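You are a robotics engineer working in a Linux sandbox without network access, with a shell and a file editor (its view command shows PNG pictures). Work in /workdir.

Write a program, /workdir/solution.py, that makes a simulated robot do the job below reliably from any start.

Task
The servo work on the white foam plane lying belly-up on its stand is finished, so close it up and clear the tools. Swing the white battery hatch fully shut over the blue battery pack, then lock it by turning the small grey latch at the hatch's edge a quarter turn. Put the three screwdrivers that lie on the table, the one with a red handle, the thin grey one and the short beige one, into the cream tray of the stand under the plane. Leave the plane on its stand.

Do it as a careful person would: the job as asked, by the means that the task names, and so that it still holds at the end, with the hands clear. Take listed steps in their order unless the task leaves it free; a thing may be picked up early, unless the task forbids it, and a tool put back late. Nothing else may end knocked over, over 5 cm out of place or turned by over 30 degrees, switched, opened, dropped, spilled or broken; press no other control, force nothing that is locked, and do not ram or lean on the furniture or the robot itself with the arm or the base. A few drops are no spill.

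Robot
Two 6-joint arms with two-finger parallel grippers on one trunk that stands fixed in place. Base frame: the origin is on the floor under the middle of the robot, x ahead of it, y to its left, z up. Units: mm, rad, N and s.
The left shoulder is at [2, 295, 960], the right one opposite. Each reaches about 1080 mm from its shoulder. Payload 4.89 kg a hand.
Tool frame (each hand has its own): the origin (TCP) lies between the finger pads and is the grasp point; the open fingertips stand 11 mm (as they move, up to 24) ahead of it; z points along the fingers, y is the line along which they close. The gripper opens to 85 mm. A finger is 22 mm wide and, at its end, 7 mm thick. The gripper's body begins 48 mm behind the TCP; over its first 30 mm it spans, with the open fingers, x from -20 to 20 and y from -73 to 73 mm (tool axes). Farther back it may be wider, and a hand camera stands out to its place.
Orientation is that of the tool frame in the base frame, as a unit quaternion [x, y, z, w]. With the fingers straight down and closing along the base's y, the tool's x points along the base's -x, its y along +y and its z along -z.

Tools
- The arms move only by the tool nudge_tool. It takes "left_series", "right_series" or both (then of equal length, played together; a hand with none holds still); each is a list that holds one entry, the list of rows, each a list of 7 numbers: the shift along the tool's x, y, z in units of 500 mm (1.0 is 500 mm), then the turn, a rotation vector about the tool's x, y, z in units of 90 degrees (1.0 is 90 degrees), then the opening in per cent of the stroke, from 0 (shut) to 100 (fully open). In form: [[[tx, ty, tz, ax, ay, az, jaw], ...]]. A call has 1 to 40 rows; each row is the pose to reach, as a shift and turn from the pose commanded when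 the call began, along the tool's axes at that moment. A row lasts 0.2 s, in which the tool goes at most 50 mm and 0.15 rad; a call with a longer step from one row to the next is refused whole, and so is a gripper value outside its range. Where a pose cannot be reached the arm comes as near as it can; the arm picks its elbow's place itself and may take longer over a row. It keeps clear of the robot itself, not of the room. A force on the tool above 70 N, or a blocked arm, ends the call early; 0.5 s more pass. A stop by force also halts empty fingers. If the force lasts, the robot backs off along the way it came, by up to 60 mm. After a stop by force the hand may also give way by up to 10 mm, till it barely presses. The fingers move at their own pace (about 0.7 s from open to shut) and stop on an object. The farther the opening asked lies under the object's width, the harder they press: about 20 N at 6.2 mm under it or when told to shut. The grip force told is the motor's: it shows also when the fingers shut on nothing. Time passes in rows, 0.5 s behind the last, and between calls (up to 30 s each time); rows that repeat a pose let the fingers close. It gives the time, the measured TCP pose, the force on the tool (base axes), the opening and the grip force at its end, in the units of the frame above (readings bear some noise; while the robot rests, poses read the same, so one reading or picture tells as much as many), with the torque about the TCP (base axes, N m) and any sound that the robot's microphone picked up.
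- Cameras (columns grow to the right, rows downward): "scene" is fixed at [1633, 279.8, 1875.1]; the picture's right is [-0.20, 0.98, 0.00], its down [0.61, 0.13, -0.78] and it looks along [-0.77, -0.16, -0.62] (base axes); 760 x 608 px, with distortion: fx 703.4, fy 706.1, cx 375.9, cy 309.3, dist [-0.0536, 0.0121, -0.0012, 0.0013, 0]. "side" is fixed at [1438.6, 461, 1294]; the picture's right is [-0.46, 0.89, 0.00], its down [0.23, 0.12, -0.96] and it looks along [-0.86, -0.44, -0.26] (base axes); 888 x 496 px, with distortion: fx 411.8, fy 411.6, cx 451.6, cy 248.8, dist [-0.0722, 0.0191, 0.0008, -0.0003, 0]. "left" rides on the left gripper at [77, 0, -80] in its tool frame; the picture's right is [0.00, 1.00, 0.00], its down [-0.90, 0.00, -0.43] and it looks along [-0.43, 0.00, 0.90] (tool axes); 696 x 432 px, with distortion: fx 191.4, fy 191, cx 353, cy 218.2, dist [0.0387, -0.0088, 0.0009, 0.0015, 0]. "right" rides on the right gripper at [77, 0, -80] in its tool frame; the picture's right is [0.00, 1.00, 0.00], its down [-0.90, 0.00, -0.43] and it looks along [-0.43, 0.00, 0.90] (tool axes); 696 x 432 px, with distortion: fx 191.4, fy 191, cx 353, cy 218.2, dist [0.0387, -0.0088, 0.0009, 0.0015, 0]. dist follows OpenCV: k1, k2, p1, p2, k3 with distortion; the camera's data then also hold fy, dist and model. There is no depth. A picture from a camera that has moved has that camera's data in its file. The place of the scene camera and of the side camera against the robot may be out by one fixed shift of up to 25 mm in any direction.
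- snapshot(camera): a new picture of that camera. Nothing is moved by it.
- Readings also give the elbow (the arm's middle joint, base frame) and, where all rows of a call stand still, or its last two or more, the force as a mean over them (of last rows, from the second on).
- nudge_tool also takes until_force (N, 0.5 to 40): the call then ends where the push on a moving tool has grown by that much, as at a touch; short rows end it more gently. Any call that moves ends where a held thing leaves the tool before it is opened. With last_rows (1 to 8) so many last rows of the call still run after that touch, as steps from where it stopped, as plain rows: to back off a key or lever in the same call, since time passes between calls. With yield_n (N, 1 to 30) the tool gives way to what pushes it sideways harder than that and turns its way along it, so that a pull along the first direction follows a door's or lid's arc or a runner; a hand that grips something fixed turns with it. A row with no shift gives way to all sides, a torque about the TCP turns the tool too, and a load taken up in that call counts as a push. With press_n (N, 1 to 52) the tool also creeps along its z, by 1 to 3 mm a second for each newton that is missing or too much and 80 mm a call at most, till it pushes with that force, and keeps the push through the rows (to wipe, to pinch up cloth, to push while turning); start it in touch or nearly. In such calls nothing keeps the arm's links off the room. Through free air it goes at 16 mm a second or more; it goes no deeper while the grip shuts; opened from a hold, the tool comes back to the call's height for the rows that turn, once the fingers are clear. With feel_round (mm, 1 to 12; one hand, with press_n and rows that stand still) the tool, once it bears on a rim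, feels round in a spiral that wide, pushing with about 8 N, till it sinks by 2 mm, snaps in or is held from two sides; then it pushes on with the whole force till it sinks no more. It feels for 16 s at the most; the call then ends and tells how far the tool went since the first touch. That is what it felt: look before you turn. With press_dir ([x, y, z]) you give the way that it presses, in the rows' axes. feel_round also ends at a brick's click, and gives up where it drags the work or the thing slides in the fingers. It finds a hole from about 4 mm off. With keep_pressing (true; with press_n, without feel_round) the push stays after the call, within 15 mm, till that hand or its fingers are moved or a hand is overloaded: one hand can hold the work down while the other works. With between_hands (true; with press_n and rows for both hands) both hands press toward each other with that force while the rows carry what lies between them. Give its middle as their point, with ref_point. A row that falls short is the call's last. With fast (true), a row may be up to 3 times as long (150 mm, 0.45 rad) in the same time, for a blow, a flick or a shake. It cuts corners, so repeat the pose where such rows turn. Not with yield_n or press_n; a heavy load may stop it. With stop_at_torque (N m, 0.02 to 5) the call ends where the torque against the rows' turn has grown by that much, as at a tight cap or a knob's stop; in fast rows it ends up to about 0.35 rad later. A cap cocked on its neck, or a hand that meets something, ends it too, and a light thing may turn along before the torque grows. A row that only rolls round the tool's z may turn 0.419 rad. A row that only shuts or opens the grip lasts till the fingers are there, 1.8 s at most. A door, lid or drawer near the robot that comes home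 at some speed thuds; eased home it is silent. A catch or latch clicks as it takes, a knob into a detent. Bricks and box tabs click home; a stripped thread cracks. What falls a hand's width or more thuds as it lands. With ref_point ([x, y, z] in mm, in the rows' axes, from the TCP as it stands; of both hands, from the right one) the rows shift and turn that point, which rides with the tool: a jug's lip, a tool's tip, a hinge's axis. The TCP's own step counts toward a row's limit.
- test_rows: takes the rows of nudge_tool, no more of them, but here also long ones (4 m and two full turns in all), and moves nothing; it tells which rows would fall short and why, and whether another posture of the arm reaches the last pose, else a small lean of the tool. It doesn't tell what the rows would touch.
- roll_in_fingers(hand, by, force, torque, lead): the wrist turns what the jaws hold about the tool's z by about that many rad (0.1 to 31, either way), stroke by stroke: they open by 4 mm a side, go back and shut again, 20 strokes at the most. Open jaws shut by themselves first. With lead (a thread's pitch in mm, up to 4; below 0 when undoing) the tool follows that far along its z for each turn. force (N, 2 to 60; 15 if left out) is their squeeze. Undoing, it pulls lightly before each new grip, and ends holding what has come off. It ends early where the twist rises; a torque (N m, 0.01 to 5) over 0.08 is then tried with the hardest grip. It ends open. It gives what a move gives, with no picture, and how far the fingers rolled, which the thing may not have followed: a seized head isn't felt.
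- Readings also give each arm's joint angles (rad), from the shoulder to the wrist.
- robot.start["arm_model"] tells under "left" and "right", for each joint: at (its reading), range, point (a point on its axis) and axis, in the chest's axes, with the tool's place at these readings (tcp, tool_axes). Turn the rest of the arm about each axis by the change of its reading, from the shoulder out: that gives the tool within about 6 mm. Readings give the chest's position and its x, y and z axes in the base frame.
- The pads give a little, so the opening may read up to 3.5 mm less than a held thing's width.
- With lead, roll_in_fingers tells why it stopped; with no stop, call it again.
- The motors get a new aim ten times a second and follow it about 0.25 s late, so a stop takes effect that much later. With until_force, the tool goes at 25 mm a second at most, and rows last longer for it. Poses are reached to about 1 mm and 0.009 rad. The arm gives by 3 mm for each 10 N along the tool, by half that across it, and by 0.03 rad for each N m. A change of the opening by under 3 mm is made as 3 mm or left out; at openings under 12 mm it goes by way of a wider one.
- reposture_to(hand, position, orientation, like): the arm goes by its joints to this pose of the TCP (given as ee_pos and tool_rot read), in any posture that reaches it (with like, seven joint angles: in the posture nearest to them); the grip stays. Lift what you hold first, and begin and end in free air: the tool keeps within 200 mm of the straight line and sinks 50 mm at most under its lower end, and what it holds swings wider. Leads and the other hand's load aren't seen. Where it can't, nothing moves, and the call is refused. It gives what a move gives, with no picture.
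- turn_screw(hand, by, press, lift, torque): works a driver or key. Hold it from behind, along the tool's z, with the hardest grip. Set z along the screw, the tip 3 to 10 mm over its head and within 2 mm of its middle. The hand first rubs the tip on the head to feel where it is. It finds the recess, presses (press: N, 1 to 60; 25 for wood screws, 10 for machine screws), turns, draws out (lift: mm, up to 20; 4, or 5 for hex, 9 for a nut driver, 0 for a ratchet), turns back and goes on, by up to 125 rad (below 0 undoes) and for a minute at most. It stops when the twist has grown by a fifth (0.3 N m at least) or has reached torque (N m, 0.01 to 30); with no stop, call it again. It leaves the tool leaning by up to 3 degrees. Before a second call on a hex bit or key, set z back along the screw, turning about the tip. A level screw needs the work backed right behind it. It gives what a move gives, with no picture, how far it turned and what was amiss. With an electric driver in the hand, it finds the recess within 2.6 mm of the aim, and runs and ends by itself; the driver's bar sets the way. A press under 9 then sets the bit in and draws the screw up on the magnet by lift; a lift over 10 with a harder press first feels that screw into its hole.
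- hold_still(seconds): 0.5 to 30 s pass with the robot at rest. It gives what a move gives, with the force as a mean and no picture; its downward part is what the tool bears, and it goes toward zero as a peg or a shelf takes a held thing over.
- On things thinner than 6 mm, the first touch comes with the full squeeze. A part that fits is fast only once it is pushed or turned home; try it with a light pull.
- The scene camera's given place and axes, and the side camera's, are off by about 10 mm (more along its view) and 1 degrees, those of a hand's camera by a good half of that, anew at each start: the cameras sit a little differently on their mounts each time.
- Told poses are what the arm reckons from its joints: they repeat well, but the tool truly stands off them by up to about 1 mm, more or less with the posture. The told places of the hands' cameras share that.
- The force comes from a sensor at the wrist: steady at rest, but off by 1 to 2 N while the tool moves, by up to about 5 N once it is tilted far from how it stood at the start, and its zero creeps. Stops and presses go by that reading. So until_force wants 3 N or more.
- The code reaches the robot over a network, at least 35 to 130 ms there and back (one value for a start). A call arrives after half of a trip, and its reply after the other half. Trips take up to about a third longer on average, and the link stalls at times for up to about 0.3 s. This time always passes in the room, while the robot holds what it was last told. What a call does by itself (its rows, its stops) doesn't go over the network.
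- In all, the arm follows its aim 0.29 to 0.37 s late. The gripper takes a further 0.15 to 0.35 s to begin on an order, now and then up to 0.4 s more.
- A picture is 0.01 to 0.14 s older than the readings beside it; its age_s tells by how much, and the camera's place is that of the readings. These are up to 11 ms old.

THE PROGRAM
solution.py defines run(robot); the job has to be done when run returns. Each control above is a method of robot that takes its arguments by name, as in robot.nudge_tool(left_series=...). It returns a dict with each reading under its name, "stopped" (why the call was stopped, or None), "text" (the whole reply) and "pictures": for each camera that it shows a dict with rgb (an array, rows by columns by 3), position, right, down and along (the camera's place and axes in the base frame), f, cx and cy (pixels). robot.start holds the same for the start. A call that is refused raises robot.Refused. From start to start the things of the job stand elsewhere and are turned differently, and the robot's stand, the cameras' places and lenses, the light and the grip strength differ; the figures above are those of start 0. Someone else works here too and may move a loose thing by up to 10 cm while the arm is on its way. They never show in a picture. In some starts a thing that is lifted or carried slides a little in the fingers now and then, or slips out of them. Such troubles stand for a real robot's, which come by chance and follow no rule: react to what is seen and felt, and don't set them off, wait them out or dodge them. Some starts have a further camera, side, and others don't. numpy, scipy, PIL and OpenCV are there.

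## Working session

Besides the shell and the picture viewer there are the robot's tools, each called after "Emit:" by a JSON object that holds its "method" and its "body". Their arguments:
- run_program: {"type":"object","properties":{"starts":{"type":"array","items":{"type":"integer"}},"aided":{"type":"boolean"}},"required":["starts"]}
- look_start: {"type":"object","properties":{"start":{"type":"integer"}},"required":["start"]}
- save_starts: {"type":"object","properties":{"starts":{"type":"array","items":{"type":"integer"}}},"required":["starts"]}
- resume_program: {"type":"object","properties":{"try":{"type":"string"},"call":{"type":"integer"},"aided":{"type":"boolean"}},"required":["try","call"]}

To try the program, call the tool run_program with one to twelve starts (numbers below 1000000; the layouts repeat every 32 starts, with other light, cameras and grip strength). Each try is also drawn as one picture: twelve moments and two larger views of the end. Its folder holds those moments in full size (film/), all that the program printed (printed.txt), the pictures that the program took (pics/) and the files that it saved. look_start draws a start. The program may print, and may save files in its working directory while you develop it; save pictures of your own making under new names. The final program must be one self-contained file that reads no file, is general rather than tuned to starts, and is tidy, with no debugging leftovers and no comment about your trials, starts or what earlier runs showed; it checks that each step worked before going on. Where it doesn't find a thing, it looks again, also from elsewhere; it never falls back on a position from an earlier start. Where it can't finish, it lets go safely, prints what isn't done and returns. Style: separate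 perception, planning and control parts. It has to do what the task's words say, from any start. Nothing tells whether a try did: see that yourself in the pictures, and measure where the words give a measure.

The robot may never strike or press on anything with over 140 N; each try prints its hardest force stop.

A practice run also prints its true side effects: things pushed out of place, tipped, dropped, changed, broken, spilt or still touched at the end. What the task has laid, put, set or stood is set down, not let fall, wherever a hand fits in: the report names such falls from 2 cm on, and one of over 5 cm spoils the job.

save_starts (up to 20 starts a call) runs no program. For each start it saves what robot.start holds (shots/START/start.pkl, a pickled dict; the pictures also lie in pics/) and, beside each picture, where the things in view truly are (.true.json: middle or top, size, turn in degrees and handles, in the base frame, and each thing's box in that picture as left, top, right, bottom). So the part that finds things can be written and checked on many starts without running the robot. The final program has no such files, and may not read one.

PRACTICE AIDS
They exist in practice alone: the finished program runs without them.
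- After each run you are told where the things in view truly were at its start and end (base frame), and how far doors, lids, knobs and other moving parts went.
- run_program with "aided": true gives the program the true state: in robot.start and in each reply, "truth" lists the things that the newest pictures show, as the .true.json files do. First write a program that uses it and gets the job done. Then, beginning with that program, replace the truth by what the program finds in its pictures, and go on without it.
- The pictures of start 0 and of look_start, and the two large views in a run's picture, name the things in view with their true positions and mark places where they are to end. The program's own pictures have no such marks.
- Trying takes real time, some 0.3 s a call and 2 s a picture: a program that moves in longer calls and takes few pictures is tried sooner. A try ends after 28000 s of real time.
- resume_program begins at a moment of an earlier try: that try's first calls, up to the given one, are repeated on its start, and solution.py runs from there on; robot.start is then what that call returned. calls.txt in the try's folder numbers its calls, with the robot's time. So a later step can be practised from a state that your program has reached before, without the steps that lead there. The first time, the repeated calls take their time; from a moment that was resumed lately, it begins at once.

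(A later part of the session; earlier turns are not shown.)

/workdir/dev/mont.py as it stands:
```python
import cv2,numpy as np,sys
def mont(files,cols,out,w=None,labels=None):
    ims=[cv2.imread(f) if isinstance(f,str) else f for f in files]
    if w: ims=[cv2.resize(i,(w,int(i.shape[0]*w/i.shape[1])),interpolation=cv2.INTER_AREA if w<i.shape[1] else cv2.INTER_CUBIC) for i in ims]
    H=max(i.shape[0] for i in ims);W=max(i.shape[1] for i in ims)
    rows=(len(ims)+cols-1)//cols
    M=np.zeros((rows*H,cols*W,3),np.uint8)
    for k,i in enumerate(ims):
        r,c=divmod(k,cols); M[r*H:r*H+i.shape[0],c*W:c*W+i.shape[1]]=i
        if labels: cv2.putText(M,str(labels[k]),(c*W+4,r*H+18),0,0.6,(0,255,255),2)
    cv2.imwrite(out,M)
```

```bash
cd /workdir && cat src/0_doc.py src/l_plan.py src/r_tools.py
```

```text
"""Shut and lock the foam plane's battery hatch, then put the three screwdrivers into the tray of its stand.

The right hand swings the hatch shut and turns the latch; the left hand then clears the table.

Perception  fits the outlines of the plane, the tray and the screwdrivers to pictures from the hand cameras.
Planning    chooses grasps, places and ways that keep the arms clear of the plane, the stand and the tray.
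Control     makes the moves, feels for each contact, checks each step by touch or sight, and repeats it if need be.

Lengths are in mm and angles in degrees, unless noted. Frames and poses are 4 x 4 matrices.
"""


# ======================================================================== planning: ways, grasps and places

WIDE_BERTH, LEAST_BERTH = 18.0, 2.0                 # more room than the first is no gain; less than the second won't do
LANES = {BEIGE: -49.0, GREY: -24.5, RED: -74.5}     # x of each one's place in the tray, in the order of filling
YARD = np.array([-60.0, 280.0])                     # in the tray's frame: where the hand has room to turn
HOVER = 85.0                                        # the hand takes its last look from this far over a grasp
LEAD_IN = pose((0, 0, -45))                         # and comes to it along the fingers from here
CARRY = 16.0                                        # a carried screwdriver passes this far over the tray's rim

# Where along the screwdriver it is held, how thick it is there, and the fingers' opening on the way down.
Hold = namedtuple("Hold", "along width opening")
# The screwdriver's frame on the table, its hold, the TCP in its frame, and its frame in the tray or, if it is only to
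# be drawn out from a tight spot, on the open table.
Transfer = namedtuple("Transfer", "lying hold grasp place drawn")


def steps_between(start, end, stride, turn):
    """Poses from start (left out) to end, at most stride (mm) and turn (rad) apart."""
    shift = end[:3, 3] - start[:3, 3]
    twist = Rotation.from_matrix(start[:3, :3].T @ end[:3, :3]).as_rotvec()
    count = int(max(np.linalg.norm(shift) / stride, np.linalg.norm(twist) / turn)) + 1
    shares = np.arange(1, count + 1)[:, None] / count
    return list(pose(start[:3, 3] + shares * shift, start[:3, :3] @ Rotation.from_rotvec(shares * twist).as_matrix()))


def at_height(frame, height):
    return pose((*frame[:2, 3], height), frame[:3, :3])


def room_along(arm, joints, waypoints, obstacles, needed=-np.inf):
    """The arm's least distance from the obstacles on a way; -inf if it is out of reach or leaves less than needed."""
    least = np.inf
    for start, end in zip(waypoints, waypoints[1:]):
        for step in steps_between(start, end, 30, 0.3):
            joints = arm.solve(step, joints)
            least = -np.inf if joints is None else min(least, arm.gaps(joints, obstacles).min())
            if least <= needed:
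                return -np.inf
    return least


def roomiest(arm, joints, start, ways, obstacles):
    """The first of the ways that leaves as wide a berth as its two ends allow, else the one with most room, or None."""
    ends = [arm.gaps(end, obstacles).min() - 1 for end in (joints, arm.reach(ways[0][-1])) if end is not None]
    berth, best, most = min(WIDE_BERTH, *ends), None, min(LEAST_BERTH, ends[0])
    for way in ways:
        room = room_along(arm, joints, [start] + way, obstacles, most)
        if room > most:
            best, most = way, room + 1
            if room >= berth:
                break
    return best


def both_ways_round(start, end):
    """Two ways from start to end: with the tool swung about the vertical by the short way, and by the long way."""
    turn, middle = wrapped(heading(end) - heading(start)), (start[:3, 3] + end[:3, 3]) / 2
    swings = turn, turn - np.copysign(360, turn)
    return [[pose(middle, turned("z", swing / 2) @ start[:3, :3]), end] for swing in swings]


def ways_by_yard(start, goal, yard):
    """Ways that make their turn in the yard, all but a little that keeps the wrist off the end of its range."""
    ways = []
    for early, late in itertools.product((0, 25, -25), repeat=2):
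        arrive, leave = pose(yard, turned("z", early) @ start[:3, :3]), pose(yard, turned("z", late) @ goal[:3, :3])
        ways += [[arrive, *way, goal] for way in both_ways_round(arrive, leave)]
    return ways


def plan_way(arm, joints, start, goal, obstacles, yard=None):
    """Waypoints through free air: straight on, else level and then down, else by way of the yard."""
    heights = sorted([start[2, 3], goal[2, 3]], reverse=True)
    high_start, high_goal = at_height(start, heights[0]), at_height(goal, heights[0])
    ways = both_ways_round(start, goal) + [[high_start, *way, goal] for way in both_ways_round(high_start, high_goal)]
    for height in heights if yard is not None else ():
        ways += ways_by_yard(start, goal, (*yard, height))
    return roomiest(arm, joints, start, ways, obstacles)


def plan_carry(arm, joints, start, goal, obstacles, yard):
    """Waypoints for a held screwdriver: straight up to the goal's height, then level by way of the yard."""
    lifted = at_height(start, goal[2, 3])
    ways = [[lifted, *way] for way in ways_by_yard(lifted, goal, (*yard, goal[2, 3]))]
    return roomiest(arm, joints, start, ways, obstacles)


def holds_of(tool, drawn):
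    """Ways to hold a screwdriver, each with the room (mm) that it has to gain to be worth taking."""
    width = 2 * tool.radius
    holds = {Hold(along, width, width + spare): cost + abs(along) / 3
             for along in (0, 9, -9) for spare, cost in ((16, 0), (9, 4))}
    holds[Hold(max(tool.tip - 35, tool.neck + 17), 3.5, 16)] = 14
    if drawn:
        holds[Hold(tool.tip - 13, 3.5, 14)] = 18
    return holds


def grasp_of(tool, hold, side, pitch, roll):
    """The TCP in a screwdriver's frame: fingers astride it, with their lowest corner just off the table."""
    rotation = fingers_down(side, pitch, roll)
    corner = 9 * abs(rotation[2, 0]) + (hold.width / 2 + 6) * abs(rotation[2, 1])
    depth = (tool.radius - 2 - corner) / -rotation[2, 2] - fingertip(hold.width)
    return pose((hold.along, 0, 0)) @ pose(rotation[:, 2] * depth, rotation)


def place_of(tool, hold, tray, roll):
    """The screwdriver's frame in its lane, with the part that is held at the end that the plane leaves free."""
    yaw, overhang = (-90, hold.along - tool.butt) if hold.along < tool.neck else (90, tool.tip - hold.along)
    y = min(TRAY_HALF[1] - 14 - overhang, 104)
    return tray @ pose((LANES[tool], y, TRAY_FLOOR + tool.radius), turned("yz", -roll, yaw)) @ pose((-hold.along, 0, 0))


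def over_place(transfer, place):
    """The TCP over a place, at the height at which the screwdriver passes over the tray's rim."""
    return at_height(place @ transfer.grasp, (transfer.place @ transfer.grasp)[2, 3] + CARRY - TRAY_FLOOR)


def way_out(tool, lying, tray):
    """How far a screwdriver has to be drawn along the tray's y to lie in the open."""
    return TRAY_HALF[1] + 40 - apply(np.linalg.inv(tray) @ lying, [(tool.butt, 0, 0), (tool.tip, 0, 0)])[:, 1].min()


def plan_transfer(arm, tool, lying, tray, obstacles, neighbours, shunned, drawn):
    """How to lay the screwdriver in the tray, or to draw it out, with most room for the arm and the fingers; or None.

    Holds that have failed before are shunned: taken only if the others are much worse.
    """
    def room_at(target, rise, *way_down):
        joints, way = arm.reach(target), [target, target, pose((0, 0, rise)) @ target, *way_down]
        return -np.inf if joints is None else min(room_along(arm, joints, way, obstacles), WIDE_BERTH)

    def places(hold):
        if drawn:
            return [(0, pose(tray[:3, 1] * way_out(tool, lying, tray)) @ lying, HOVER)]
        return [(0.2 * abs(tilt), place_of(tool, hold, tray, tilt), CARRY - TRAY_FLOOR) for tilt in (0, 4, -4, 8)]

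    def passable(transfer):
        taken = lying @ transfer.grasp
        if not plan_way(arm, arm.reach(hub), hub, pose((0, 0, HOVER)) @ taken, obstacles, hub[:2, 3]):
            return False
        if drawn:
            return room_along(arm, arm.reach(taken), [taken, transfer.place @ transfer.grasp], obstacles) > LEAST_BERTH
        return plan_carry(arm, arm.reach(taken), taken, over_place(transfer, transfer.place), obstacles, hub[:2, 3])

    hub = pose(apply(tray, (*YARD, HOVER)), fingers_down(180))
    if arm.reach(hub) is None:
        return None
    options = [(cost + 8 * shunned.count(hold) + 0.35 * abs(pitch) + 1.5 * abs(roll), hold, side, pitch, roll)
               for hold, cost in holds_of(tool, drawn).items()
               for side, pitch, roll in itertools.product((0, 180), range(-20, 31, 5), (0, -6, 6, -12, 12))]
    best, most, near_fingers = None, -np.inf, np.vstack([obstacles, *neighbours])
    for cost, hold, side, pitch, roll in sorted(options):
        if WIDE_BERTH - cost <= most:
            break
        grasp = grasp_of(tool, hold, side, pitch, roll)
        taken = lying @ grasp
        picking = 4 * min(finger_room(pose((0, 0, rise)) @ taken, hold.opening, near_fingers) for rise in (0, 22, 44))
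        if picking > max(LEAST_BERTH, most + cost):
            picking = min(picking, room_at(taken, HOVER, taken @ LEAD_IN, taken))
        for extra, place, rise in places(hold):
            if picking > max(LEAST_BERTH, most + cost + extra):
                transfer, room = Transfer(lying, hold, grasp, place, drawn), min(picking, room_at(place @ grasp, rise))
                if room > max(LEAST_BERTH, most + cost + extra) and passable(transfer):
                    best, most = transfer, room - cost - extra
    return best


def plan_next(arm, tool, lying, tray, obstacles, neighbours, shunned):
    """The transfer to the tray or, where the screwdriver cannot be lifted, the one that draws it out; or None."""
    transfer = None
    if leans(lying) or not tucked(tool, lying, tray):
        transfer = plan_transfer(arm, tool, lying, tray, obstacles, neighbours, shunned, drawn=False)
    if transfer is None and not leans(lying) and way_out(tool, lying, tray) > 10:
        transfer = plan_transfer(arm, tool, lying, tray, obstacles, neighbours, shunned, drawn=True)
    return transfer


# ======================================================================== control: clearing the screwdrivers away
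# Places to look from: a point and the hand's yaw, in the tray's frame.

SURVEY = (((-40, 300, 250), 90), ((-60, 330, 170), 180), ((-60, 300, 150), 135), ((-50, 250, 140), 90))
FARTHER = (((60, 420, 200), 180), ((60, 420, 200), 90), ((-60, 480, 200), 135), ((-120, 300, 120), 180))
INTO_TRAY = (((-50, 200, 110), 90), ((-30, 170, 70), 90))


class Bench:
    """The left hand's work at the tray, with what it knows of the tray and the table."""

    def __init__(self, hand, plane):
        self.hand, self.plane, self.views, self.neighbours = hand, plane, [], []
        self.to_stow = list(LANES)
        under = levelled(plane) @ pose((26, 30, -310))
        self.set_tray(under @ pose((60, 0, 0)))
        for places in (SURVEY, FARTHER):
            self.look_from(places)
            self.views = hand.calibrate()
            tray, fit = find_tray(self.views, under, (126, 60, 20))
            if hand.calibrated and fit > 0.3:
                self.set_tray(tray)
                return
        raise Trouble("the tray was not found")

    def set_tray(self, tray):
        """Take this as the tray's frame, and tell the hand what to keep clear of."""
        self.tray = tray
        self.hand.obstacles = np.vstack([plane_bulk(self.plane), tray_bulk(tray)])
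        self.hand.yard = apply(tray, (*YARD, 0))[:2]

    def look_from(self, places):
        """Views from those of the places that the hand can get to."""
        self.hand.grip, views = STROKE, []
        for point, yaw in places:
            way = self.hand.way_to(self.tray @ pose(point, fingers_down(yaw)))
            if way is not None:
                self.hand.move(way)
                views.append(self.hand.look())
        return views

    def survey(self, places):
        """Look the table over anew, and follow the tray if it has been moved."""
        self.views = self.look_from(places)
        if len(self.views) > 2:
            tray, fit = find_tray(self.views, self.tray, (108, 108, 0))
            if fit > 0.45 and np.linalg.norm(tray[:3, 3] - self.tray[:3, 3]) > 8:
                self.set_tray(tray)

    def take_stock(self):
        """Look the table over, and note which screwdrivers still lie on it."""
        self.survey(SURVEY[::-1])
        found = find_screwdrivers(LANES, self.views, self.tray)
        self.to_stow = [tool for tool in LANES if tool in found]

    def search(self, tool):
        """Where the screwdriver lies on the table: by the last views, else by new ones from more and more places."""
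        found = find_screwdrivers(self.to_stow, self.views, self.tray)
        for places in (SURVEY[::-1], FARTHER):
            if tool not in found:
                self.survey(places)
                found = find_screwdrivers(self.to_stow, self.views, self.tray)
        self.neighbours = [screwdriver_bulk(other, frame) for other, frame in found.items() if other != tool]
        return found.get(tool)

    def in_tray(self, tool):
        """Look into the tray, if need be from a second place; tells whether the screwdriver lies there."""
        return any(shows_in_tray(tool, view, self.tray) for place in INTO_TRAY for view in self.look_from([place]))

    def approach(self, tool, lying, shunned):
        """Get over the screwdriver, following it if it has been moved. Gives the plan for it, or None if it is gone."""
        hand = self.hand
        hand.grip = STROKE
        for _ in range(4):
            transfer = plan_next(hand.arm, tool, lying, self.tray, hand.obstacles, self.neighbours, shunned)
            if transfer is None:
                raise Trouble("the arm has no room to take it")
            hand.travel(pose((0, 0, HOVER)) @ lying @ transfer.grasp)
            seen = find_again(tool, lying, hand.look(), self.views, self.tray)
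            if seen is None:
                return None
            shift = np.linalg.norm(apply(seen, (60, 0, 0)) - apply(lying, (60, 0, 0)))
            if shift < 10 and seen[:3, 0] @ lying[:3, 0] > 0.98:
                return transfer._replace(lying=seen)
            lying = seen
        return None

    def holds(self, transfer):
        """Whether the shut fingers stand as far apart as the screwdriver is thick."""
        return self.hand.grip == 0 and max(transfer.hold.width - 5, 1) < self.hand.opening() < transfer.hold.width + 5

    def reach_down(self, transfer):
        """Go down astride the screwdriver, to the table if it lies flat; tells whether the fingers have got there."""
        hand, aim = self.hand, transfer.lying @ transfer.grasp
        hand.set_grip(transfer.hold.opening)
        hand.move([aim @ LEAD_IN], 15, exact=True)
        if leans(transfer.lying):
            hand.feel([aim], 2.5, until_force=4)
            return (np.linalg.inv(aim) @ hand.pose())[2, 3] > -6
        felt = hand.feel([aim @ pose((0, 0, 12))], 2.5, until_force=4)
        depth = (np.linalg.inv(aim) @ hand.pose())[2, 3] - 3
        if not felt or depth < -5.5:
            return False
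        self.set_tray(pose((0, 0, depth * aim[2, 2])) @ self.tray)
        hand.move([aim @ pose((0, 0, depth))])
        return True

    def carry(self, transfer, place):
        """Carry the screwdriver low, by way of the yard, to over the place; tells whether it is still held."""
        hand, goal = self.hand, over_place(transfer, place)
        way = plan_carry(hand.arm, hand.joints(), hand.pose(), goal, hand.obstacles, hand.yard)
        if way is None:
            raise Trouble("the arm has no free way with it")
        for leg, stride in ((way[:1], 12), (way[1:-1], 15), (way[-1:], 25)):
            stopped = hand.feel(leg, stride, 0.14)
            if not self.holds(transfer):
                return False
            if stopped:
                raise Trouble("the arm was stopped while carrying it")
        hand.settle(goal)
        return self.holds(transfer)

    def lower(self, transfer, place):
        """Lower the screwdriver till it meets something; tells whether that is what it is to lie on."""
        hand, aim = self.hand, place @ transfer.grasp
        felt = hand.feel([pose((0, 0, -10)) @ aim], 2, until_force=3.5)
        return felt and hand.pose()[2, 3] - aim[2, 3] < 16

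    def let_go(self):
        """Open the fingers just enough, draw them up and take the hand to the yard."""
        hand = self.hand
        if hand.grip == 0 and hand.opening() > 1:
            hand.set_grip(hand.opening() + 5)
        hand.rise(max(self.tray[2, 3] + CARRY + 8 + fingertip(0) - hand.pose()[2, 3], 10), 12)
        here = hand.pose()
        leads = ([pose((*hand.yard, here[2, 3] + 25), turned("z", swing) @ here[:3, :3])] for swing in (0, 25, -25))
        hand.move(roomiest(hand.arm, hand.joints(), here, list(leads), hand.obstacles) or [here])

    def draw_out(self, transfer):
        """Pinch the screwdriver and slide it over the table, out to where it can be lifted."""
        hand = self.hand
        hand.set_grip(0)
        if self.holds(transfer):
            hand.feel([at_height(transfer.place @ transfer.grasp, hand.pose()[2, 3])], 4, until_force=8)

    def move_over(self, transfer):
        """Grip the screwdriver and lay it in the tray or, if it does not go in, back; tells whether it went in."""
        self.hand.set_grip(0)
        if self.holds(transfer) and self.carry(transfer, transfer.place) and self.lower(transfer, transfer.place):
            return True
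        if self.holds(transfer) and self.carry(transfer, transfer.lying):
            self.lower(transfer, transfer.lying)
        return False

    def stow(self, tool):
        """Put the screwdriver into the tray, taking it anew if it has been moved or has slipped from the fingers."""
        shunned = []
        for _ in range(8):
            lying = self.search(tool)
            if lying is None:
                if self.in_tray(tool):
                    break
                raise Trouble("it was not found")
            transfer = self.approach(tool, lying, shunned)
            if transfer is not None:
                down = self.reach_down(transfer)
                if down and transfer.drawn:
                    self.draw_out(transfer)
                laid = down and not transfer.drawn and self.move_over(transfer)
                self.let_go()
                if laid and self.in_tray(tool):
                    break
                if not down:
                    shunned.append(transfer.hold)
            self.views = []
        else:
            raise Trouble("it could not be held")
        self.to_stow.remove(tool)

    def back_out(self):
        """After trouble: set down what the fingers hold, where they are, and take the hand up."""
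        hand = self.hand
        if hand.grip == 0 and hand.opening() > 1:
            hand.feel([at_height(hand.pose(), self.tray[2, 3] + TABLE)], 2, until_force=3.5)
        self.let_go()


# ======================================================================== the job

def attempt(undone, what, step, *arguments):
    """Run a step and give its result; if it fails, note what is not done and give None."""
    try:
        return step(*arguments)
    except Trouble as trouble:
        undone.append(f"{what}: {trouble}")
        return None


def close_up(hand, undone):
    """Shut and lock the hatch. Gives the plane's frame, or None if the plane was not found."""
    located = attempt(undone, "shutting and locking the hatch", locate_plane, hand)
    if located is None:
        return None
    shut = attempt(undone, "shutting and locking the hatch", shut_hatch, hand, *located)
    locked = shut and attempt(undone, "locking the hatch", lock_latch, hand, *shut)
    plane, _ = locked or shut or located
    attempt(undone, "taking the right hand away", withdraw, hand, plane)
    return plane


def clear_tools(hand, plane, undone):
    """Put each screwdriver into the tray; then look the table over, and see to any that still lies there."""
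    bench = attempt(undone, "putting the screwdrivers into the tray", Bench, hand, plane)
    if bench is None:
        return
    troubles = {}
    for _ in range(2):
        for tool in list(bench.to_stow):
            troubles[tool] = []
            attempt(troubles[tool], f"putting the {tool.name} into the tray", bench.stow, tool)
            if troubles[tool]:
                attempt(troubles[tool], "letting go", bench.back_out)
        attempt(undone, "looking the table over", bench.take_stock)
        if not bench.to_stow:
            break
    for tool, lines in troubles.items():
        if lines or tool in bench.to_stow:
            undone += lines or [f"putting the {tool.name} into the tray: it still lies on the table"]


def run(robot):
    """Do the job, and print what is not done."""
    undone = []
    plane = close_up(Hand(robot, "right"), undone)
    if plane is None:
        undone.append("putting the screwdrivers into the tray: the stand was not found")
    else:
        clear_tools(Hand(robot, "left"), plane, undone)
    for line in undone:
        print("Not done:", line)
    if not undone:
        print("The hatch is shut and locked, and the three screwdrivers lie in the tray.")
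```

```bash
cd /workdir && cat src/b_view.py src/p_hand.py; cat dev/cache.py dev/tucker.py dev/trace.py dev/resx.py dev/build.py; ls runs | tail -30
```

```text
# ======================================================================== perception: pictures

class View:
    """A picture with the place that it was taken from."""

    def __init__(self, picture):
        self.rgb = np.asarray(picture["rgb"], np.float32)
        self.focal = np.array([picture["f"], picture.get("fy", picture["f"])])
        self.centre = np.array([picture["cx"], picture["cy"]])
        self.dist = np.asarray(picture.get("dist", np.zeros(5)), float)
        axes = Rotation.from_matrix(np.column_stack([picture[k] for k in ("right", "down", "along")]))
        self.told = pose(picture["position"], axes.as_matrix())
        self.pose = self.told
        grey = self.rgb.mean(axis=2)
        red, green, blue = np.moveaxis(np.log(self.rgb + 12), 2, 0)
        ground = np.float32(cv2.medianBlur(np.uint8(grey + 0.5), 7))
        self.channels = {"light": grey / max(np.percentile(grey, 90), 1.0),
                         "streaks": np.abs(np.log((grey + 12) / (ground + 12))),        # thin things, dark or glinting
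                         "warmth": red - blue, "pinkness": red + blue - 2 * green}
        self.clear = np.ones(grey.shape, np.float32)
        self._smoothed = {}

    def pixels(self, local):
        """Pixel places of points in the camera's frame; those out of its field land off the picture."""
        depth = np.maximum(local[..., 2], 1e-3)
        x, y = np.clip(local[..., 0] / depth, -2.2, 2.2), np.clip(local[..., 1] / depth, -1.5, 1.5)
        k1, k2, p1, p2, k3 = self.dist
        r2 = x * x + y * y
        gain = 1 + r2 * (k1 + r2 * (k2 + r2 * k3))
        u = self.focal[0] * (x * gain + 2 * p1 * x * y + p2 * (r2 + 2 * x * x)) + self.centre[0]
        v = self.focal[1] * (y * gain + 2 * p2 * x * y + p1 * (r2 + 2 * y * y)) + self.centre[1]
        return np.where(r2 < 4.6, u, -9).astype(np.float32), v.astype(np.float32)

    def project(self, frames, points):
        return self.pixels(apply(np.linalg.inv(self.pose) @ frames, points))

    def rays(self, pixels):
        """Directions, in the camera's frame and with z = 1, of the rays through these pixels."""
        matrix = np.array([[self.focal[0], 0, self.centre[0]], [0, self.focal[1], self.centre[1]], [0, 0, 1]])
        flat = cv2.undistortPoints(np.asarray(pixels, float).reshape(-1, 1, 2), matrix, self.dist)[:, 0]
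        return np.column_stack([flat, np.ones(len(flat))])

    def masked(self, hides):
        """This view without the parts for whose rays, given in the camera's frame, hides(rays) is true."""
        height, width = self.clear.shape
        grid = np.stack(np.meshgrid(np.arange(1.5, width, 4), np.arange(1.5, height, 4)), axis=-1)
        clear = np.float32(~hides(self.rays(grid))).reshape(grid.shape[:2])
        view = copy.copy(self)
        view.clear, view._smoothed = self.clear * cv2.resize(clear, (width, height), interpolation=cv2.INTER_NEAREST), {}
        return view

    def sample(self, channel, sigma, frames, points):
        """A smoothed channel at these points of each frame; NaN off the picture and where it is masked."""
        if (channel, sigma) not in self._smoothed:
            smooth = cv2.GaussianBlur(self.channels[channel], (0, 0), sigma)
            self._smoothed[channel, sigma] = np.where(self.clear > 0, smooth, np.nan).astype(np.float32)
        return cv2.remap(self._smoothed[channel, sigma], *self.project(frames, points), cv2.INTER_LINEAR,
                         borderMode=cv2.BORDER_CONSTANT, borderValue=np.nan)


class Outline:
    """Edges of a thing in its own frame: points, each with the direction in which a picture's channel rises."""

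    def __init__(self, channel="light"):
        self.channel, self.points, self.rising = channel, np.zeros((0, 3)), np.zeros((0, 3))

    def add(self, points, rising):
        self.points = np.vstack([self.points, points])
        self.rising = np.vstack([self.rising, np.broadcast_to(unit(rising), np.shape(points))])
        return self

    def edge(self, start, end, rising, count):
        return self.add(np.linspace(start, end, count), rising)

    def line(self, start, end, across, count, sign=1):
        """A dark line (or a light one, with sign -1); across reaches from its middle to one side."""
        across = np.asarray(across, float)
        for side in (across, -across):
            self.edge(start + side, end + side, sign * side, count)
        return self

    def ring(self, centre, first, second, count, sign=1):
        """An ellipse with these half axes, dark inside (or light, with sign -1)."""
        angles = np.arange(count)[:, None] * 2 * np.pi / count
        spokes = np.cos(angles) * first + np.sin(angles) * second
        return self.add(centre + spokes, sign * spokes)

    def contrasts(self, view, frames, reach, sigma):
        """For each frame and point, by how much the channel rises; NaN where it is not in view."""
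        both = np.vstack([self.points + reach * self.rising, self.points - reach * self.rising])
        values = view.sample(self.channel, sigma, frames, both)
        return values[:, :len(self.points)] - values[:, len(self.points):]

    def score(self, views, frames, reach, sigma, full=0.25):
        """How well the edges show in the views with the thing at each of the frames, from -1 to 1."""
        return np.mean([np.nan_to_num(np.tanh(self.contrasts(view, frames, reach, sigma) / full)).mean(axis=1)
                        for view in views], axis=0)

    def best(self, views, frames, reach, sigma, count):
        """So many of the frames as score best."""
        return frames[np.argsort(-in_batches(lambda batch: self.score(views, batch, reach, sigma), frames))[:count]]


def in_batches(function, frames):
    return np.concatenate([function(frames[i:i + 4000]) for i in range(0, len(frames), 4000)])


def climb(score, frame, spread, rounds=12, tries=120):
    """The frame near the given one that scores best; spread is the search's width in mm and degrees."""
    random = np.random.default_rng(0)
    mean, shape = np.zeros(6), np.diag(np.asarray(spread, float))
    for _ in range(rounds):
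        steps = mean + random.normal(size=(tries, len(shape))) @ shape
        steps[0] = mean
        best = steps[np.argsort(-score(frame @ displaced(steps)))[:tries // 8]]
        shape = np.linalg.qr(np.vstack([0.75 * (best - mean) / np.sqrt(len(best)), 0.55 * shape]), mode="r")
        mean = best.mean(axis=0)
    frame = frame @ displaced(mean)
    return frame, float(score(frame[None])[0])


# ======================================================================== control: one hand

class Trouble(Exception):
    """A step could not be done."""


class Hand:
    """One arm with its gripper and its camera."""

    def __init__(self, robot, side):
        self.robot, self.side = robot, side
        self.arm = ArmModel(robot.start, side)
        self.reading = robot.start
        self.grip = STROKE
        self.mount, self.calibrated, self.open_pictures = TOLD_MOUNT, False, []
        self.obstacles, self.yard = np.zeros((1, 4)), None

    def read(self, name):
        return np.asarray(self.reading[f"{self.side}_{name}"], float)

    def pose(self):
        return pose(self.read("ee_pos"), Rotation.from_quat(self.read("tool_rot")).as_matrix())

    def joints(self):
        return self.read("joint angles")[self.arm.moving]

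    def opening(self):
        return float(self.read("opening"))

    def play(self, poses, **options):
        """Run these poses as rows; tells whether the call was stopped."""
        steps = np.linalg.inv(self.pose()) @ np.array(poses)
        twists = Rotation.from_matrix(steps[:, :3, :3]).as_rotvec()
        jaws = np.full(len(steps), 100 * self.grip / STROKE)
        rows = np.column_stack([steps[:, :3, 3] / 500, twists / (np.pi / 2), jaws])
        try:
            self.reading = self.robot.nudge_tool(**{f"{self.side}_series": [rows.tolist()]}, **options)
        except self.robot.Refused as refusal:
            raise Trouble(f"the {self.side} arm refused a move ({refusal})") from refusal
        return bool(self.reading["stopped"])

    def feel(self, targets, stride=3.0, turn=0.1, **options):
        """Move through the targets till a stop that the options ask for; tells whether one came."""
        poses = [self.pose()]
        for target in targets:
            poses += steps_between(poses[-1], target, stride, turn)
        poses = poses[1:] + [poses[-1]]
        for first in range(0, len(poses), 40):
            rows = poses[first:first + 40]
            if self.play(rows, **options):
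                return True
            if np.linalg.norm(self.pose()[:3, 3] - rows[-1][:3, 3]) > 8:
                raise Trouble(f"the {self.side} arm fell short of its aim")
        return False

    def move(self, targets, stride=40.0, exact=False):
        """Move through the targets in free air."""
        if self.feel(targets, stride, 0.14):
            raise Trouble(f"the {self.side} arm was stopped on its way")
        if exact:
            self.settle(targets[-1])

    def settle(self, target):
        """Take out the little by which a move has missed its target."""
        if np.linalg.norm(self.pose()[:3, 3] - target[:3, 3]) > 0.4:
            self.play([target] * 2)

    def way_to(self, goal):
        """A way to the goal that keeps the arm off what is known to be there, or None."""
        return plan_way(self.arm, self.joints(), self.pose(), goal, self.obstacles, self.yard)

    def travel(self, goal):
        """Go to the goal by a free way."""
        way = self.way_to(goal)
        if way is None:
            raise Trouble(f"the {self.side} arm has no free way")
        self.move(way)

    def rise(self, height, stride=15.0):
        self.move([pose((0, 0, height)) @ self.pose()], stride)

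        """Open or shut the fingers where the hand stands; gives the opening that they come to."""
        self.grip = opening
        self.play([self.pose()] * 5)
        return self.opening()

    def snapshot(self):
        """Take a picture; those with open fingers are kept for finding the camera's mount."""
        picture = self.robot.snapshot(camera=self.side)["pictures"][self.side]
        if self.opening() > STROKE - 1:
            self.open_pictures.append(picture)
        return picture

    def look(self):
        return hand_view(self.snapshot(), self.mount, self.opening())

    def calibrate(self):
        """Find the camera's mount from the pictures taken with open fingers, and give those as views."""
        if not self.open_pictures:
            raise Trouble(f"the {self.side} hand could not take a look")
        mount, fit = find_mount(self.open_pictures, STROKE)
        if fit > 0.25:
            self.mount, self.calibrated = mount, True
        return [hand_view(picture, self.mount, STROKE) for picture in self.open_pictures]
"""Caches, per run, the left camera's mount and the tray."""
import os; os.environ['OMP_NUM_THREADS']='1'
exec(open('/workdir/dev/common.py').read())
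cv2.setNumThreads(1)
def left_views(d):
    f='/workdir/out/cache_'+os.path.basename(d.rstrip('/'))+'.pkl'
    P=loadrun(d,'left'); ks=sorted(P)[1:]
    if len(ks)<4: return None,None,None
    if not os.path.exists(f):
        m,_=find_mount([P[k] for k in ks[:4]],85.)
        tray,ft=find_tray([hand_view(P[k],m,85.) for k in ks[:4]],truth_of(int(d.rstrip('/').split('start')[1]))['tray'],(12,12,10))
        pickle.dump((m,tray),open(f,'wb'))
    m,tray=pickle.load(open(f,'rb'))
    return {k:hand_view(P[k],m,85.) for k in ks},m,tray
def tcp_of(v,m,tray): return np.linalg.inv(tray)@v.pose@np.linalg.inv(m)
def which(v,m,tray):
    t=tcp_of(v,m,tray)
    for name,places in (('S',SURVEY),('F',FARTHER),('I',INTO_TRAY)):
        for i,(p,yaw) in enumerate(places):
            if np.linalg.norm(t[:3,3]-p)<14 and abs(wrapped(heading(t)-yaw))<6: return name+str(i)
    return 'H'
def _one(d):
    V,m,tray=left_views(d)
    return d,V and ' '.join(which(v,m,tray) for v in V.values())
if __name__=='__main__':
    from multiprocessing import Pool
    ds=sorted(sum([glob.glob(a) for a in sys.argv[1:]],[]))
    with Pool(2) as p:
        for r in p.imap(_one,ds): print(*r)
def dev_truth(b,tool):
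    name={BEIGE:('pocket',-25),GREY:('fine',-45),RED:('flat',-38)}[tool]
    for t in b.hand.robot.snapshot(camera='left').get('truth',[])+b.hand.robot.snapshot(camera='scene').get('truth',[]):
        if t['name'].startswith(name[0]+' screw'): return _where(b,pose(t['centre'],turned('z',t['yaw']))@pose((name[1],0,0)))
def run(robot):
    r=np.random.default_rng(int(abs(robot.start['left_ee_pos'][0])*10))
    Hand(robot,'right').travel(pose(LOOKOUTS[1],fingers_down(180)))
    b=Bench(Hand(robot,'left'),dev_plane(robot)); hand=b.hand; tool=BEIGE
    for i in range(4):
        try:
            while True:
                a,d=r.uniform(-125,-15),r.uniform(60,100)
                target=b.tray@pose((-126+d*np.cos(np.radians(a)),199+d*np.sin(np.radians(a)),TABLE+tool.radius-0.5),turned('z',147+r.uniform(-15,15)))
                if tucked(tool,target@pose((-10,0,0)),b.tray): break
            NOTE('=== TARGET',_where(b,target))
            t=plan_transfer(hand.arm,tool,target,b.tray,hand.obstacles,[],[],True)
            if t is None: NOTE('NO PLAN'); continue
            for _ in range(2):
                lying=b.search(tool); t=t._replace(lying=lying,place=target)
                hand.grip=STROKE; hand.travel(pose((0,0,HOVER))@lying@t.grasp)
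                if b.reach_down(t): b.draw_out(t)
                ok=b.holds(t); b.let_go(); b.views=[]
                if ok: break
            lying=b.search(tool); NOTE('   TRUTH',dev_truth(b,tool))
            if lying is None: return
            t=b.approach(tool,lying,[])
            if t is not None and t.drawn:
                if b.reach_down(t): b.draw_out(t)
                b.let_go(); b.views=[]; NOTE('   TRUTH',dev_truth(b,tool))
        except Trouble as e: NOTE('TROUBLE',e); b.back_out(); b.views=[]
np.set_printoptions(suppress=True,linewidth=220,precision=1)
def _where(b,f): return 'None' if f is None else '%s slope %.0f yaw %.0f'%((np.linalg.inv(b.tray)@f)[:3,3].round(),np.degrees(np.arcsin(f[2,0])),heading(f))
def NOTE(*a):
    with open('notes.txt','a') as f: print(*[x.name.split()[-2] if isinstance(x,Screwdriver) else x for x in a],file=f)
def _wrap(name,fmt):
    g=getattr(Bench,name)
    def w(self,*a):
        try: r=g(self,*a)
        except Trouble as e: NOTE(self.hand.reading['clock'],name,'TROUBLE',e); raise
        NOTE(self.hand.reading['clock'],name,*fmt(self,a,r)); return r
    setattr(Bench,name,w)
_wrap('search',lambda b,a,r:(a[0],_where(b,r)))
_wrap('approach',lambda b,a,r:(None,) if r is None else (_where(b,r.lying),r.hold,'lean %.0f'%np.degrees(np.arccos(-(r.lying@r.grasp)[2,2]))))
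_wrap('reach_down',lambda b,a,r:(r,))
_wrap('move_over',lambda b,a,r:(r,b.hand.opening()))
_wrap('in_tray',lambda b,a,r:(a[0],r))
_wrap('take_stock',lambda b,a,r:tuple(b.to_stow))
_wrap('draw_out',lambda b,a,r:(b.hand.opening(),b.hand.reading['stopped']))
def dev_plane(robot):
    t={x['name']:x for x in robot.start['truth']}
    sh=(-35.4,35.4,0) if t['parts tray']['centre'][0]<720 else (0,0,0)
    _y=unit([43,248,6]); _x=unit([0.984,-0.1735,-0.047]); _z=unit(np.cross(_x,_y)); _x=np.cross(_y,_z)
    return pose(sh)@pose([649.3,-89,1126],np.c_[_x,_y,_z])
def run(robot):
    undone=[]; clear_tools(Hand(robot,'left'),dev_plane(robot),undone); print(undone)
import glob,sys
parts=[open(f).read() for f in sorted(glob.glob('/workdir/src/[0a-z]_*.py'))]
txt=''.join(parts)
for extra in sys.argv[1:]: txt+='\n\n'+open(extra).read()
open('/workdir/solution.py','w').write(txt)
022_start1238
022_start1273
022_start1308
022_start1343
022_start1359
023_start616
024_start1
024_start12
024_start2
024_start7
024_start9
025_start12
026_start2016
026_start2051
026_start2086
026_start2121
026_start2156
026_start2190
026_start2225
026_start2260
026_start2295
026_start2330
026_start2365
026_start2398
027_start2190
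028_start1063
028_start1273
028_start2365
028_start2398
028_start96
```

```bash
cd /workdir && for d in runs/028_*; do echo "## $d"; cat $d/notes.txt; done; cat dev/tuck1.py; cat dev/common.py
```

```text
## runs/028_start1063
=== TARGET [-160.  114.  -48.] slope 0 yaw 125
14.0 search beige [-126.  199.  -48.] slope 0 yaw 134
35.4 reach_down True
37.6 draw_out 0.0 None
51.7 search beige [-126.  201.  -48.] slope 0 yaw 133
71.3 reach_down True
73.5 draw_out 0.0 None
87.5 search beige [-126.  201.  -48.] slope 0 yaw 132
   TRUTH [-124.  198.  -51.] slope 0 yaw 133
97.2 approach [-125.  199.  -48.] slope 0 yaw 132 Hold(along=0, width=13.0, opening=29.0) lean 15
=== TARGET [-54. 138. -48.] slope 0 yaw 129
97.2 search beige [-126.  201.  -48.] slope 0 yaw 132
117.2 reach_down True
125.1 draw_out 3.8 None
tucked short beige screwdriver [-56. 137.] 128 [0.9 1.  0.8] [96. 24. 42.]
140.8 search beige [-56. 137. -48.] slope 0 yaw 128
   TRUTH [-53. 135. -50.] slope 0 yaw 128
tucked short beige screwdriver [-55. 138.] 129 [1.  1.  0.9] [24.  6. 11.]
148.1 approach [-55. 138. -48.] slope 0 yaw 129 Hold(along=57, width=3.5, opening=14) lean 20
159.4 reach_down True
165.7 draw_out 3.8 None
   TRUTH [-54. 201. -50.] slope 0 yaw 127
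=== TARGET [-60. 165. -48.] slope 0 yaw 124
181.4 search beige [-56. 202. -48.] slope 0 yaw 126
198.2 reach_down True
203.1 draw_out 3.8 None
218.1 search beige [-61. 164. -48.] slope 0 yaw 122
   TRUTH [-59. 163. -49.] slope 0 yaw 124
223.6 approach [-60. 162. -48.] slope 0 yaw 123 Hold(along=48, width=3.5, opening=16) lean 0
234.7 reach_down True
239.9 draw_out 3.8 None
   TRUTH [-62. 205. -49.] slope 0 yaw 122
=== TARGET [-157.  108.  -48.] slope 0 yaw 127
257.3 search beige [-64. 205. -48.] slope 0 yaw 121
273.7 reach_down True
283.7 draw_out 3.8 None
299.8 search beige [-159.  111.  -48.] slope 0 yaw 127
   TRUTH [-155.  108.  -50.] slope 0 yaw 128
311.1 approach [-157.  109.  -48.] slope 0 yaw 129 Hold(along=48, width=3.5, opening=16) lean 26
322.7 reach_down True
324.7 draw_out 0.0 None
   TRUTH [-176.   18.  -50.] slope 0 yaw 127
## runs/028_start1273
=== TARGET [-88. 112. -48.] slope 0 yaw 129
14.2 search beige [-126.  199.  -48.] slope 0 yaw 135
41.1 reach_down True
49.1 draw_out 4.1 None
tucked short beige screwdriver [-89. 113.] 129 [0.9 1.  0.8] [96. 24.  6.]
69.6 search beige [-89. 113. -48.] slope 0 yaw 129
   TRUTH [-87. 111. -50.] slope 0 yaw 130
tucked short beige screwdriver [-88. 113.] 132 [1.  1.  0.9] [24.  6.  1.]
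83.7 approach [-88. 113. -48.] slope 0 yaw 132 Hold(along=48, width=3.5, opening=16) lean 30
94.2 reach_down True
101.8 draw_out 4.1 None
   TRUTH [-87. 201. -50.] slope 0 yaw 129
=== TARGET [-105.  117.  -48.] slope 0 yaw 139
123.8 search beige [-88. 200. -48.] slope 0 yaw 129
149.7 reach_down True
157.7 draw_out 4.1 None
tucked short beige screwdriver [-106.  119.] 138 [0.9 1.  0.8] [96. 24. 28.]
178.3 search beige [-106.  119.  -48.] slope 0 yaw 138
   TRUTH [-104.  118.  -50.] slope 0 yaw 140
tucked short beige screwdriver [-107.  118.] 139 [1.  1.  0.9] [24.  6.  9.]
192.2 approach [-107.  118.  -48.] slope 0 yaw 139 Hold(along=48, width=3.5, opening=16) lean 26
203.9 reach_down True
211.1 draw_out 4.1 None
   TRUTH [-103.  201.  -50.] slope 0 yaw 139
=== TARGET [-51. 149. -48.] slope 0 yaw 127
231.9 search beige [-104.  200.  -48.] slope 0 yaw 139
254.9 reach_down True
261.7 draw_out 4.1 None
282.0 search beige [-52. 147. -48.] slope 0 yaw 127
   TRUTH [-50. 148. -50.] slope 0 yaw 127
tucked short beige screwdriver [-53. 147.] 126 [1.  1.  0.9] [24.  6.  6.]
292.5 approach [-53. 147. -48.] slope 0 yaw 126 Hold(along=48, width=3.5, opening=16) lean 25
304.3 reach_down True
310.5 draw_out 4.1 None
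   TRUTH [-50. 203. -50.] slope 0 yaw 127
=== TARGET [-111.  135.  -48.] slope 0 yaw 122
331.2 search beige [-51. 202. -48.] slope 0 yaw 127
353.8 reach_down True
361.4 draw_out 4.1 None
381.6 search beige [-112.  143.  -40.] slope -11 yaw 129
   TRUTH [-111.  135.  -50.] slope 0 yaw 122
391.6 approach [-113.  141.  -42.] slope -10 yaw 127 Hold(along=48, width=3.5, opening=16) lean 15
## runs/028_start2365
=== TARGET [-59. 137. -48.] slope 0 yaw 150
14.3 search beige [-125.  198.  -48.] slope 0 yaw 135
44.1 reach_down True
46.3 draw_out 0.0 None
65.8 search beige [-119.  201.  -48.] slope 0 yaw 142
89.4 reach_down True
97.4 draw_out 4.0 None
tucked short beige screwdriver [-59. 138.] 151 [0.5 0.7 0.7] [96. 24. 45.]
tucked short beige screwdriver [-59. 138.] 149 [0.6 0.9 0.6] [78. 18. 41.]
135.7 search beige None
   TRUTH [-58. 138. -50.] slope 0 yaw 151
## runs/028_start2398
=== TARGET [-79. 123. -48.] slope 0 yaw 137
14.3 search beige [-125.  199.  -48.] slope 0 yaw 135
43.2 reach_down True
50.9 draw_out 4.0 None
tucked short beige screwdriver [-78. 120.] 135 [0.7 0.9 0.6] [96. 24.  7.]
73.1 search beige [-78. 120. -48.] slope 0 yaw 135
   TRUTH [-79. 121. -50.] slope 0 yaw 137
tucked short beige screwdriver [-84. 114.] 129 [0.9 1.  0. ] [24.  6.  0.]
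86.5 approach [-84. 114. -48.] slope 0 yaw 129 Hold(along=57, width=3.5, opening=14) lean 30
98.8 reach_down True
106.1 draw_out 4.0 None
   TRUTH [-77. 202. -50.] slope 0 yaw 136
=== TARGET [-60. 148. -48.] slope 0 yaw 133
128.8 search beige [-77. 202. -48.] slope 0 yaw 136
147.8 reach_down True
153.7 draw_out 4.0 None
170.3 search beige [-60. 149. -48.] slope 0 yaw 133
   TRUTH [-60. 148. -50.] slope 0 yaw 133
176.7 approach [-61. 148. -48.] slope 0 yaw 135 Hold(along=48, width=3.5, opening=16) lean 20
187.9 reach_down True
193.8 draw_out 4.0 None
   TRUTH [-58. 201. -50.] slope 0 yaw 133
=== TARGET [-163.  114.  -48.] slope 0 yaw 129
213.8 search beige [-59. 202. -48.] slope 0 yaw 133
230.4 reach_down True
232.9 draw_out 0.0 None
TROUBLE the left arm was stopped on its way
=== TARGET [-90. 139. -48.] slope 0 yaw 146
249.5 search beige [-58. 203. -48.] slope 0 yaw 134
268.4 reach_down True
275.8 draw_out 4.0 None
292.8 search beige [-89. 148. -36.] slope -15 yaw 154
   TRUTH [-89. 139. -50.] slope 0 yaw 146
304.1 approach [-90. 144. -43.] slope -9 yaw 152 Hold(along=48, width=3.5, opening=16) lean 18
## runs/028_start96
=== TARGET [-116.  113.  -48.] slope 0 yaw 134
14.6 search beige [-126.  199.  -48.] slope 0 yaw 135
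45.3 reach_down True
53.0 draw_out 4.1 None
tucked short beige screwdriver [-115.  112.] 132 [0.9 1.  0.8] [94. 24. 39.]
74.2 search beige [-115.  112.  -48.] slope 0 yaw 132
   TRUTH [-114.  111.  -50.] slope 0 yaw 133
89.4 approach [-117.  113.  -48.] slope 0 yaw 132 Hold(along=48, width=3.5, opening=16) lean 26
101.8 reach_down True
109.5 draw_out 4.1 None
   TRUTH [-112.  199.  -50.] slope 0 yaw 130
=== TARGET [-178.  121.  -48.] slope 0 yaw 123
132.9 search beige [-112.  200.  -48.] slope 0 yaw 130
150.8 reach_down True
153.1 draw_out 0.0 None
TROUBLE the left arm was stopped on its way
=== TARGET [-53. 163. -48.] slope 0 yaw 145
168.8 search beige [-113.  199.  -48.] slope 0 yaw 134
189.6 reach_down True
196.5 draw_out 4.1 None
217.6 search beige [-53. 164. -48.] slope 0 yaw 144
   TRUTH [-52. 164. -50.] slope 0 yaw 145
228.7 approach [-52. 164. -48.] slope 0 yaw 145 Hold(along=48, width=3.5, opening=16) lean 25
=== TARGET [-156.  110.  -48.] slope 0 yaw 145
228.7 search beige [-53. 164. -48.] slope 0 yaw 144
248.8 reach_down False
263.8 search beige [-53. 165. -48.] slope 0 yaw 144
279.7 reach_down False
294.6 search beige [-53. 164. -48.] slope 0 yaw 144
   TRUTH [-52. 164. -50.] slope 0 yaw 145
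305.3 approach [-52. 164. -48.] slope 0 yaw 144 Hold(along=48, width=3.5, opening=16) lean 25
exec(open('/workdir/dev/cache.py').read().split("def _one")[0])
np.set_printoptions(precision=2)
V,m,T=left_views('runs/026_start2190')
print((np.linalg.inv(T)@pose((610,121,766),turned('z',135))@pose((-25,0,0)))[:3,3])
ks=list(V)
for grp in (ks[:4],ks[5:9],ks[9:13],ks[-4:],ks[6:7],ks[12:13]):
    for t in LANES:
        t0=time.time(); f=find_tucked(t,[V[k] for k in grp],T,((-230,110),(108,290))); print('    ',f is not None,round(time.time()-t0,1))
V,m,T=left_views('runs/026_start2365'); vs=[V[k] for k in (120,123,125,127)]
print(find_screwdriver(BEIGE,vs,T,WHOLE_TABLE))
import sys,pickle,json,glob,time,os
sys.path.insert(0,'/workdir/dev')
for f in sorted(glob.glob('/workdir/src/[a-y]_*.py')): exec(compile(open(f).read(),f,'exec'))
from mont import mont
np.set_printoptions(suppress=True,linewidth=200,precision=2)
def loadrun(d,cam):
    out={}
    for f in sorted(glob.glob(f'{d}/pics/*_{cam}.png')):
        p=json.load(open(f[:-3]+'json')); p['rgb']=cv2.imread(f)[...,::-1].copy(); out[int(f.split('/')[-1].split('_')[0])]=p
    return out
def mview(p,mount):
    v=View(p); v.pose=v.told@np.linalg.inv(TOLD_MOUNT)@mount; return v
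def showmount(m):
    D=np.linalg.inv(TOLD_MOUNT)@m
    return np.r_[m[:3,3],np.degrees(Rotation.from_matrix(D[:3,:3]).as_rotvec())]
_y=unit([43,248,6]); _x=unit([0.984,-0.1735,-0.047]); _z=unit(np.cross(_x,_y)); _x=np.cross(_y,_z)
P6=pose([649.3,-89,1126],np.c_[_x,_y,_z])
def ortho(v,F,xr,yr,z,res,grid=None):
    xs=np.arange(xr[0],xr[1],res); ys=np.arange(yr[1],yr[0],-res)
    X,Y=np.meshgrid(xs,ys); u,w=v.project(F,np.c_[X.ravel(),Y.ravel(),np.full(X.size,z)])
    im=np.clip(cv2.remap(v.rgb[...,::-1].copy(),u.reshape(X.shape),w.reshape(X.shape),cv2.INTER_CUBIC),0,255).astype(np.uint8)
    if grid:
        o=im.copy()
        for g in np.arange(np.ceil(xr[0]/grid)*grid,xr[1],grid):
            c=int(round((g-xr[0])/res)); cv2.line(o,(c,0),(c,len(ys)),(0,200,0),1)
            for t in (im,o): cv2.putText(t,'%g'%g,(c+2,len(ys)-4),0,0.4,(0,0,255),1)
        for g in np.arange(np.ceil(yr[0]/grid)*grid,yr[1],grid):
            c=int(round((yr[1]-g)/res)); cv2.line(o,(0,c),(len(xs),c),(0,200,0),1)
            for t in (im,o): cv2.putText(t,'%g'%g,(2,c-2),0,0.4,(0,0,255),1)
        im=cv2.addWeighted(im,0.6,o,0.4,0)
    return im
def draw(v,F,pts,k=2,col=(0,0,255),im=None,r=1):
    if im is None: im=cv2.resize(v.rgb[...,::-1].astype(np.uint8),None,fx=k,fy=k,interpolation=cv2.INTER_CUBIC)
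    for u in zip(*v.project(F,pts)):
        if abs(u[0])<5000 and abs(u[1])<5000: cv2.circle(im,tuple(np.round((np.array(u)+.5)*k-.5).astype(int).tolist()),r,col,-1)
    return im
def dev(F,G=None):
    D=np.linalg.inv(P6 if G is None else G)@F; return np.r_[D[:3,3],np.degrees(Rotation.from_matrix(D[:3,:3]).as_rotvec())]
LOG=[];COL=[];PLAN=[]
OFF={'flat screwdriver':(RED,-38),'fine screwdriver':(GREY,-45),'pocket screwdriver':(BEIGE,-25)}
def truth_of(start):
    d={}
    for f in glob.glob(f'/workdir/shots/{start%32}/pics/*.true.json'):
        for t in json.load(open(f))['things']: d[t['name']]=t
    out={OFF[n][0]:pose((*d[n]['centre'][:2],760+OFF[n][0].radius-0.5),turned('z',d[n]['yaw']))@pose((OFF[n][1],0,0)) for n in OFF if n in d}
    sh=(-35.4,35.4,0) if start%32 in (3,7,8,10,14,22,30) else (0,0,0)
    out['plane']=pose(sh)@P6@displaced([0,0,0,0,0.1,-0.25]); out['tray']=pose(sh)@pose((741,-71.5,814),turned('z',-11.6))
    return out

def _f(a):
    if isinstance(a,np.ndarray) and a.shape==(4,4): return '[%.1f %.1f %.1f yaw %.1f]'%(*a[:3,3],heading(a))
    if isinstance(a,Screwdriver): return a.name
    if isinstance(a,(float,np.floating)): return '%.2f'%a
    return str(a)
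def NOTE(*a): print(*[_f(x) for x in a])

def rundata(d,side='left'):
    """[(key, picture, opening)], mount"""
    pics=loadrun(d,side); ks=sorted(pics)[1:]
    ops=[float(l.split()[2]) for l in open(d+'/snaps.txt') if l.startswith(side)]
    L=[(k,pics[k],o) for k,o in zip(ks,ops)]
    f=f'/tmp/mount_{d.replace("/","_")}_{side}.npy'
    if not os.path.exists(f): np.save(f,find_mount([p for k,p,o in L[:4 if side=='left' else 6]],STROKE)[0])
    return L,np.load(f)
def noted_tray(d):
    for l in open(d+'/notes.txt'):
        if l.startswith('tray ['):
            w=l.replace('[',' ').replace(']',' ').split(); return pose([float(x) for x in w[1:4]],turned('z',float(w[5])))
```

```bash
cd /workdir && python3 dev/cache.py 'runs/028_*' 'runs/027_*' 'runs/023_*' 'runs/024_*' 'runs/025_*' 2>&1 | cut -c1-400; nproc
```

```text
runs/023_start616 S1 S2 S3 S3 S2 S1 S0 F0 F1 F2 F3 I0 H S2 S1 S0 F0 F1 F2 F3 H I0 H I0 S3 S2 S1 S0
runs/024_start1 S0 S1 S2 S3 H S3 S2 S1 S0 F0 F1 F2 F3 I0 H S3 S2 S1 S0 F0 F1 F2 F3 I0 I1 H S3 S2 S1 S0 H I0 S3 S2 S1 S0
runs/024_start12 S0 S1 S2 S3 H S3 S2 S1 S0 H S3 S2 S1 S0 H I0 H S3 S2 S1 S0 H I0 S3 S2 S1 S0 S3 S2 S1 S0
runs/024_start2 S0 S1 S2 S3 H S3 S2 S1 S0 H I0 H S3 S2 S1 S0 F0 F1 F2 F3 I0 I1 H S3 S2 S1 S0 H I0 S3 S2 S1 S0
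runs/024_start7 S0 S1 S2 S3 H S3 S2 S1 S0 F0 F1 F2 F3 I0 I1 H S3 S2 S1 S0 F0 F1 F2 F3 H S3 S2 S1 S0 F0 F1 F2 F3 I0 I1 S3 S2 S1 S0 H S3 S2 S1 S0 H S3 S2 S1 S0 H S3 S2 S1 S0 H S3 S2 S1 S0 H S3 S2 S1 S0 H S3 S2 S1 S0 H S3 S2 S1 S0 H S3 S2 S1 S0
runs/024_start9 S0 H S2 S3 H S3 S2 S1 S0 H I0 H S3 S2 S1 S0 H S3 S2 S1 S0 F0 F1 F2 F3 I0 H S3 S2 S1 S0 F0 F1 F2 F3 I0 I1 S3 S2 S1 S0
runs/025_start12 S0 S1 S2 S3 H I0 H I0 H I0 S3 S2 S1 S0
runs/027_start2190 S0 S1 S2 S3 H S3 S2 S1 S0 H I0 H I0 H I0 S3 S2 S1 S0
runs/028_start1063 S0 S1 S2 S3 S3 S2 S1 S0 S3 S2 S1 S0 S0 H S3 S2 S1 S0 S0 H H S3 S2 S1 S0 S3 S2 S1 S0 S0 H H S3 S2 S1 S0 S3 S2 S1 S0 S0 H H
runs/028_start1273 S0 S1 S2 S3 S3 S2 S1 S0 S0 H H S3 S2 S1 S0 S3 S2 S1 S0 S0 H H S3 S2 S1 S0 S3 S2 S1 S0 S0 H H S3 S2 S1 S0 S3 S2 S1 S0 S0 H
runs/028_start2365 S0 S1 S2 S3 S3 S2 S1 S0 S3 S2 S1 S0 F0 F1 F2 F3 F3
runs/028_start2398 S0 S1 S2 S3 S3 S2 S1 S0 S0 H H S3 S2 S1 S0 S3 S2 S1 S0 S0 H H S3 S2 S1 S0 S3 S2 S1 S0 S3 S2 S1 S0 S0 H
runs/028_start96 S0 S1 S2 S3 S3 S2 S1 S0 S0 H H S3 S2 S1 S0 S3 S2 S1 S0 S3 S2 S1 S0 S0 H S3 S2 S1 S0 S3 S2 S1 S0 S0 H
2
```

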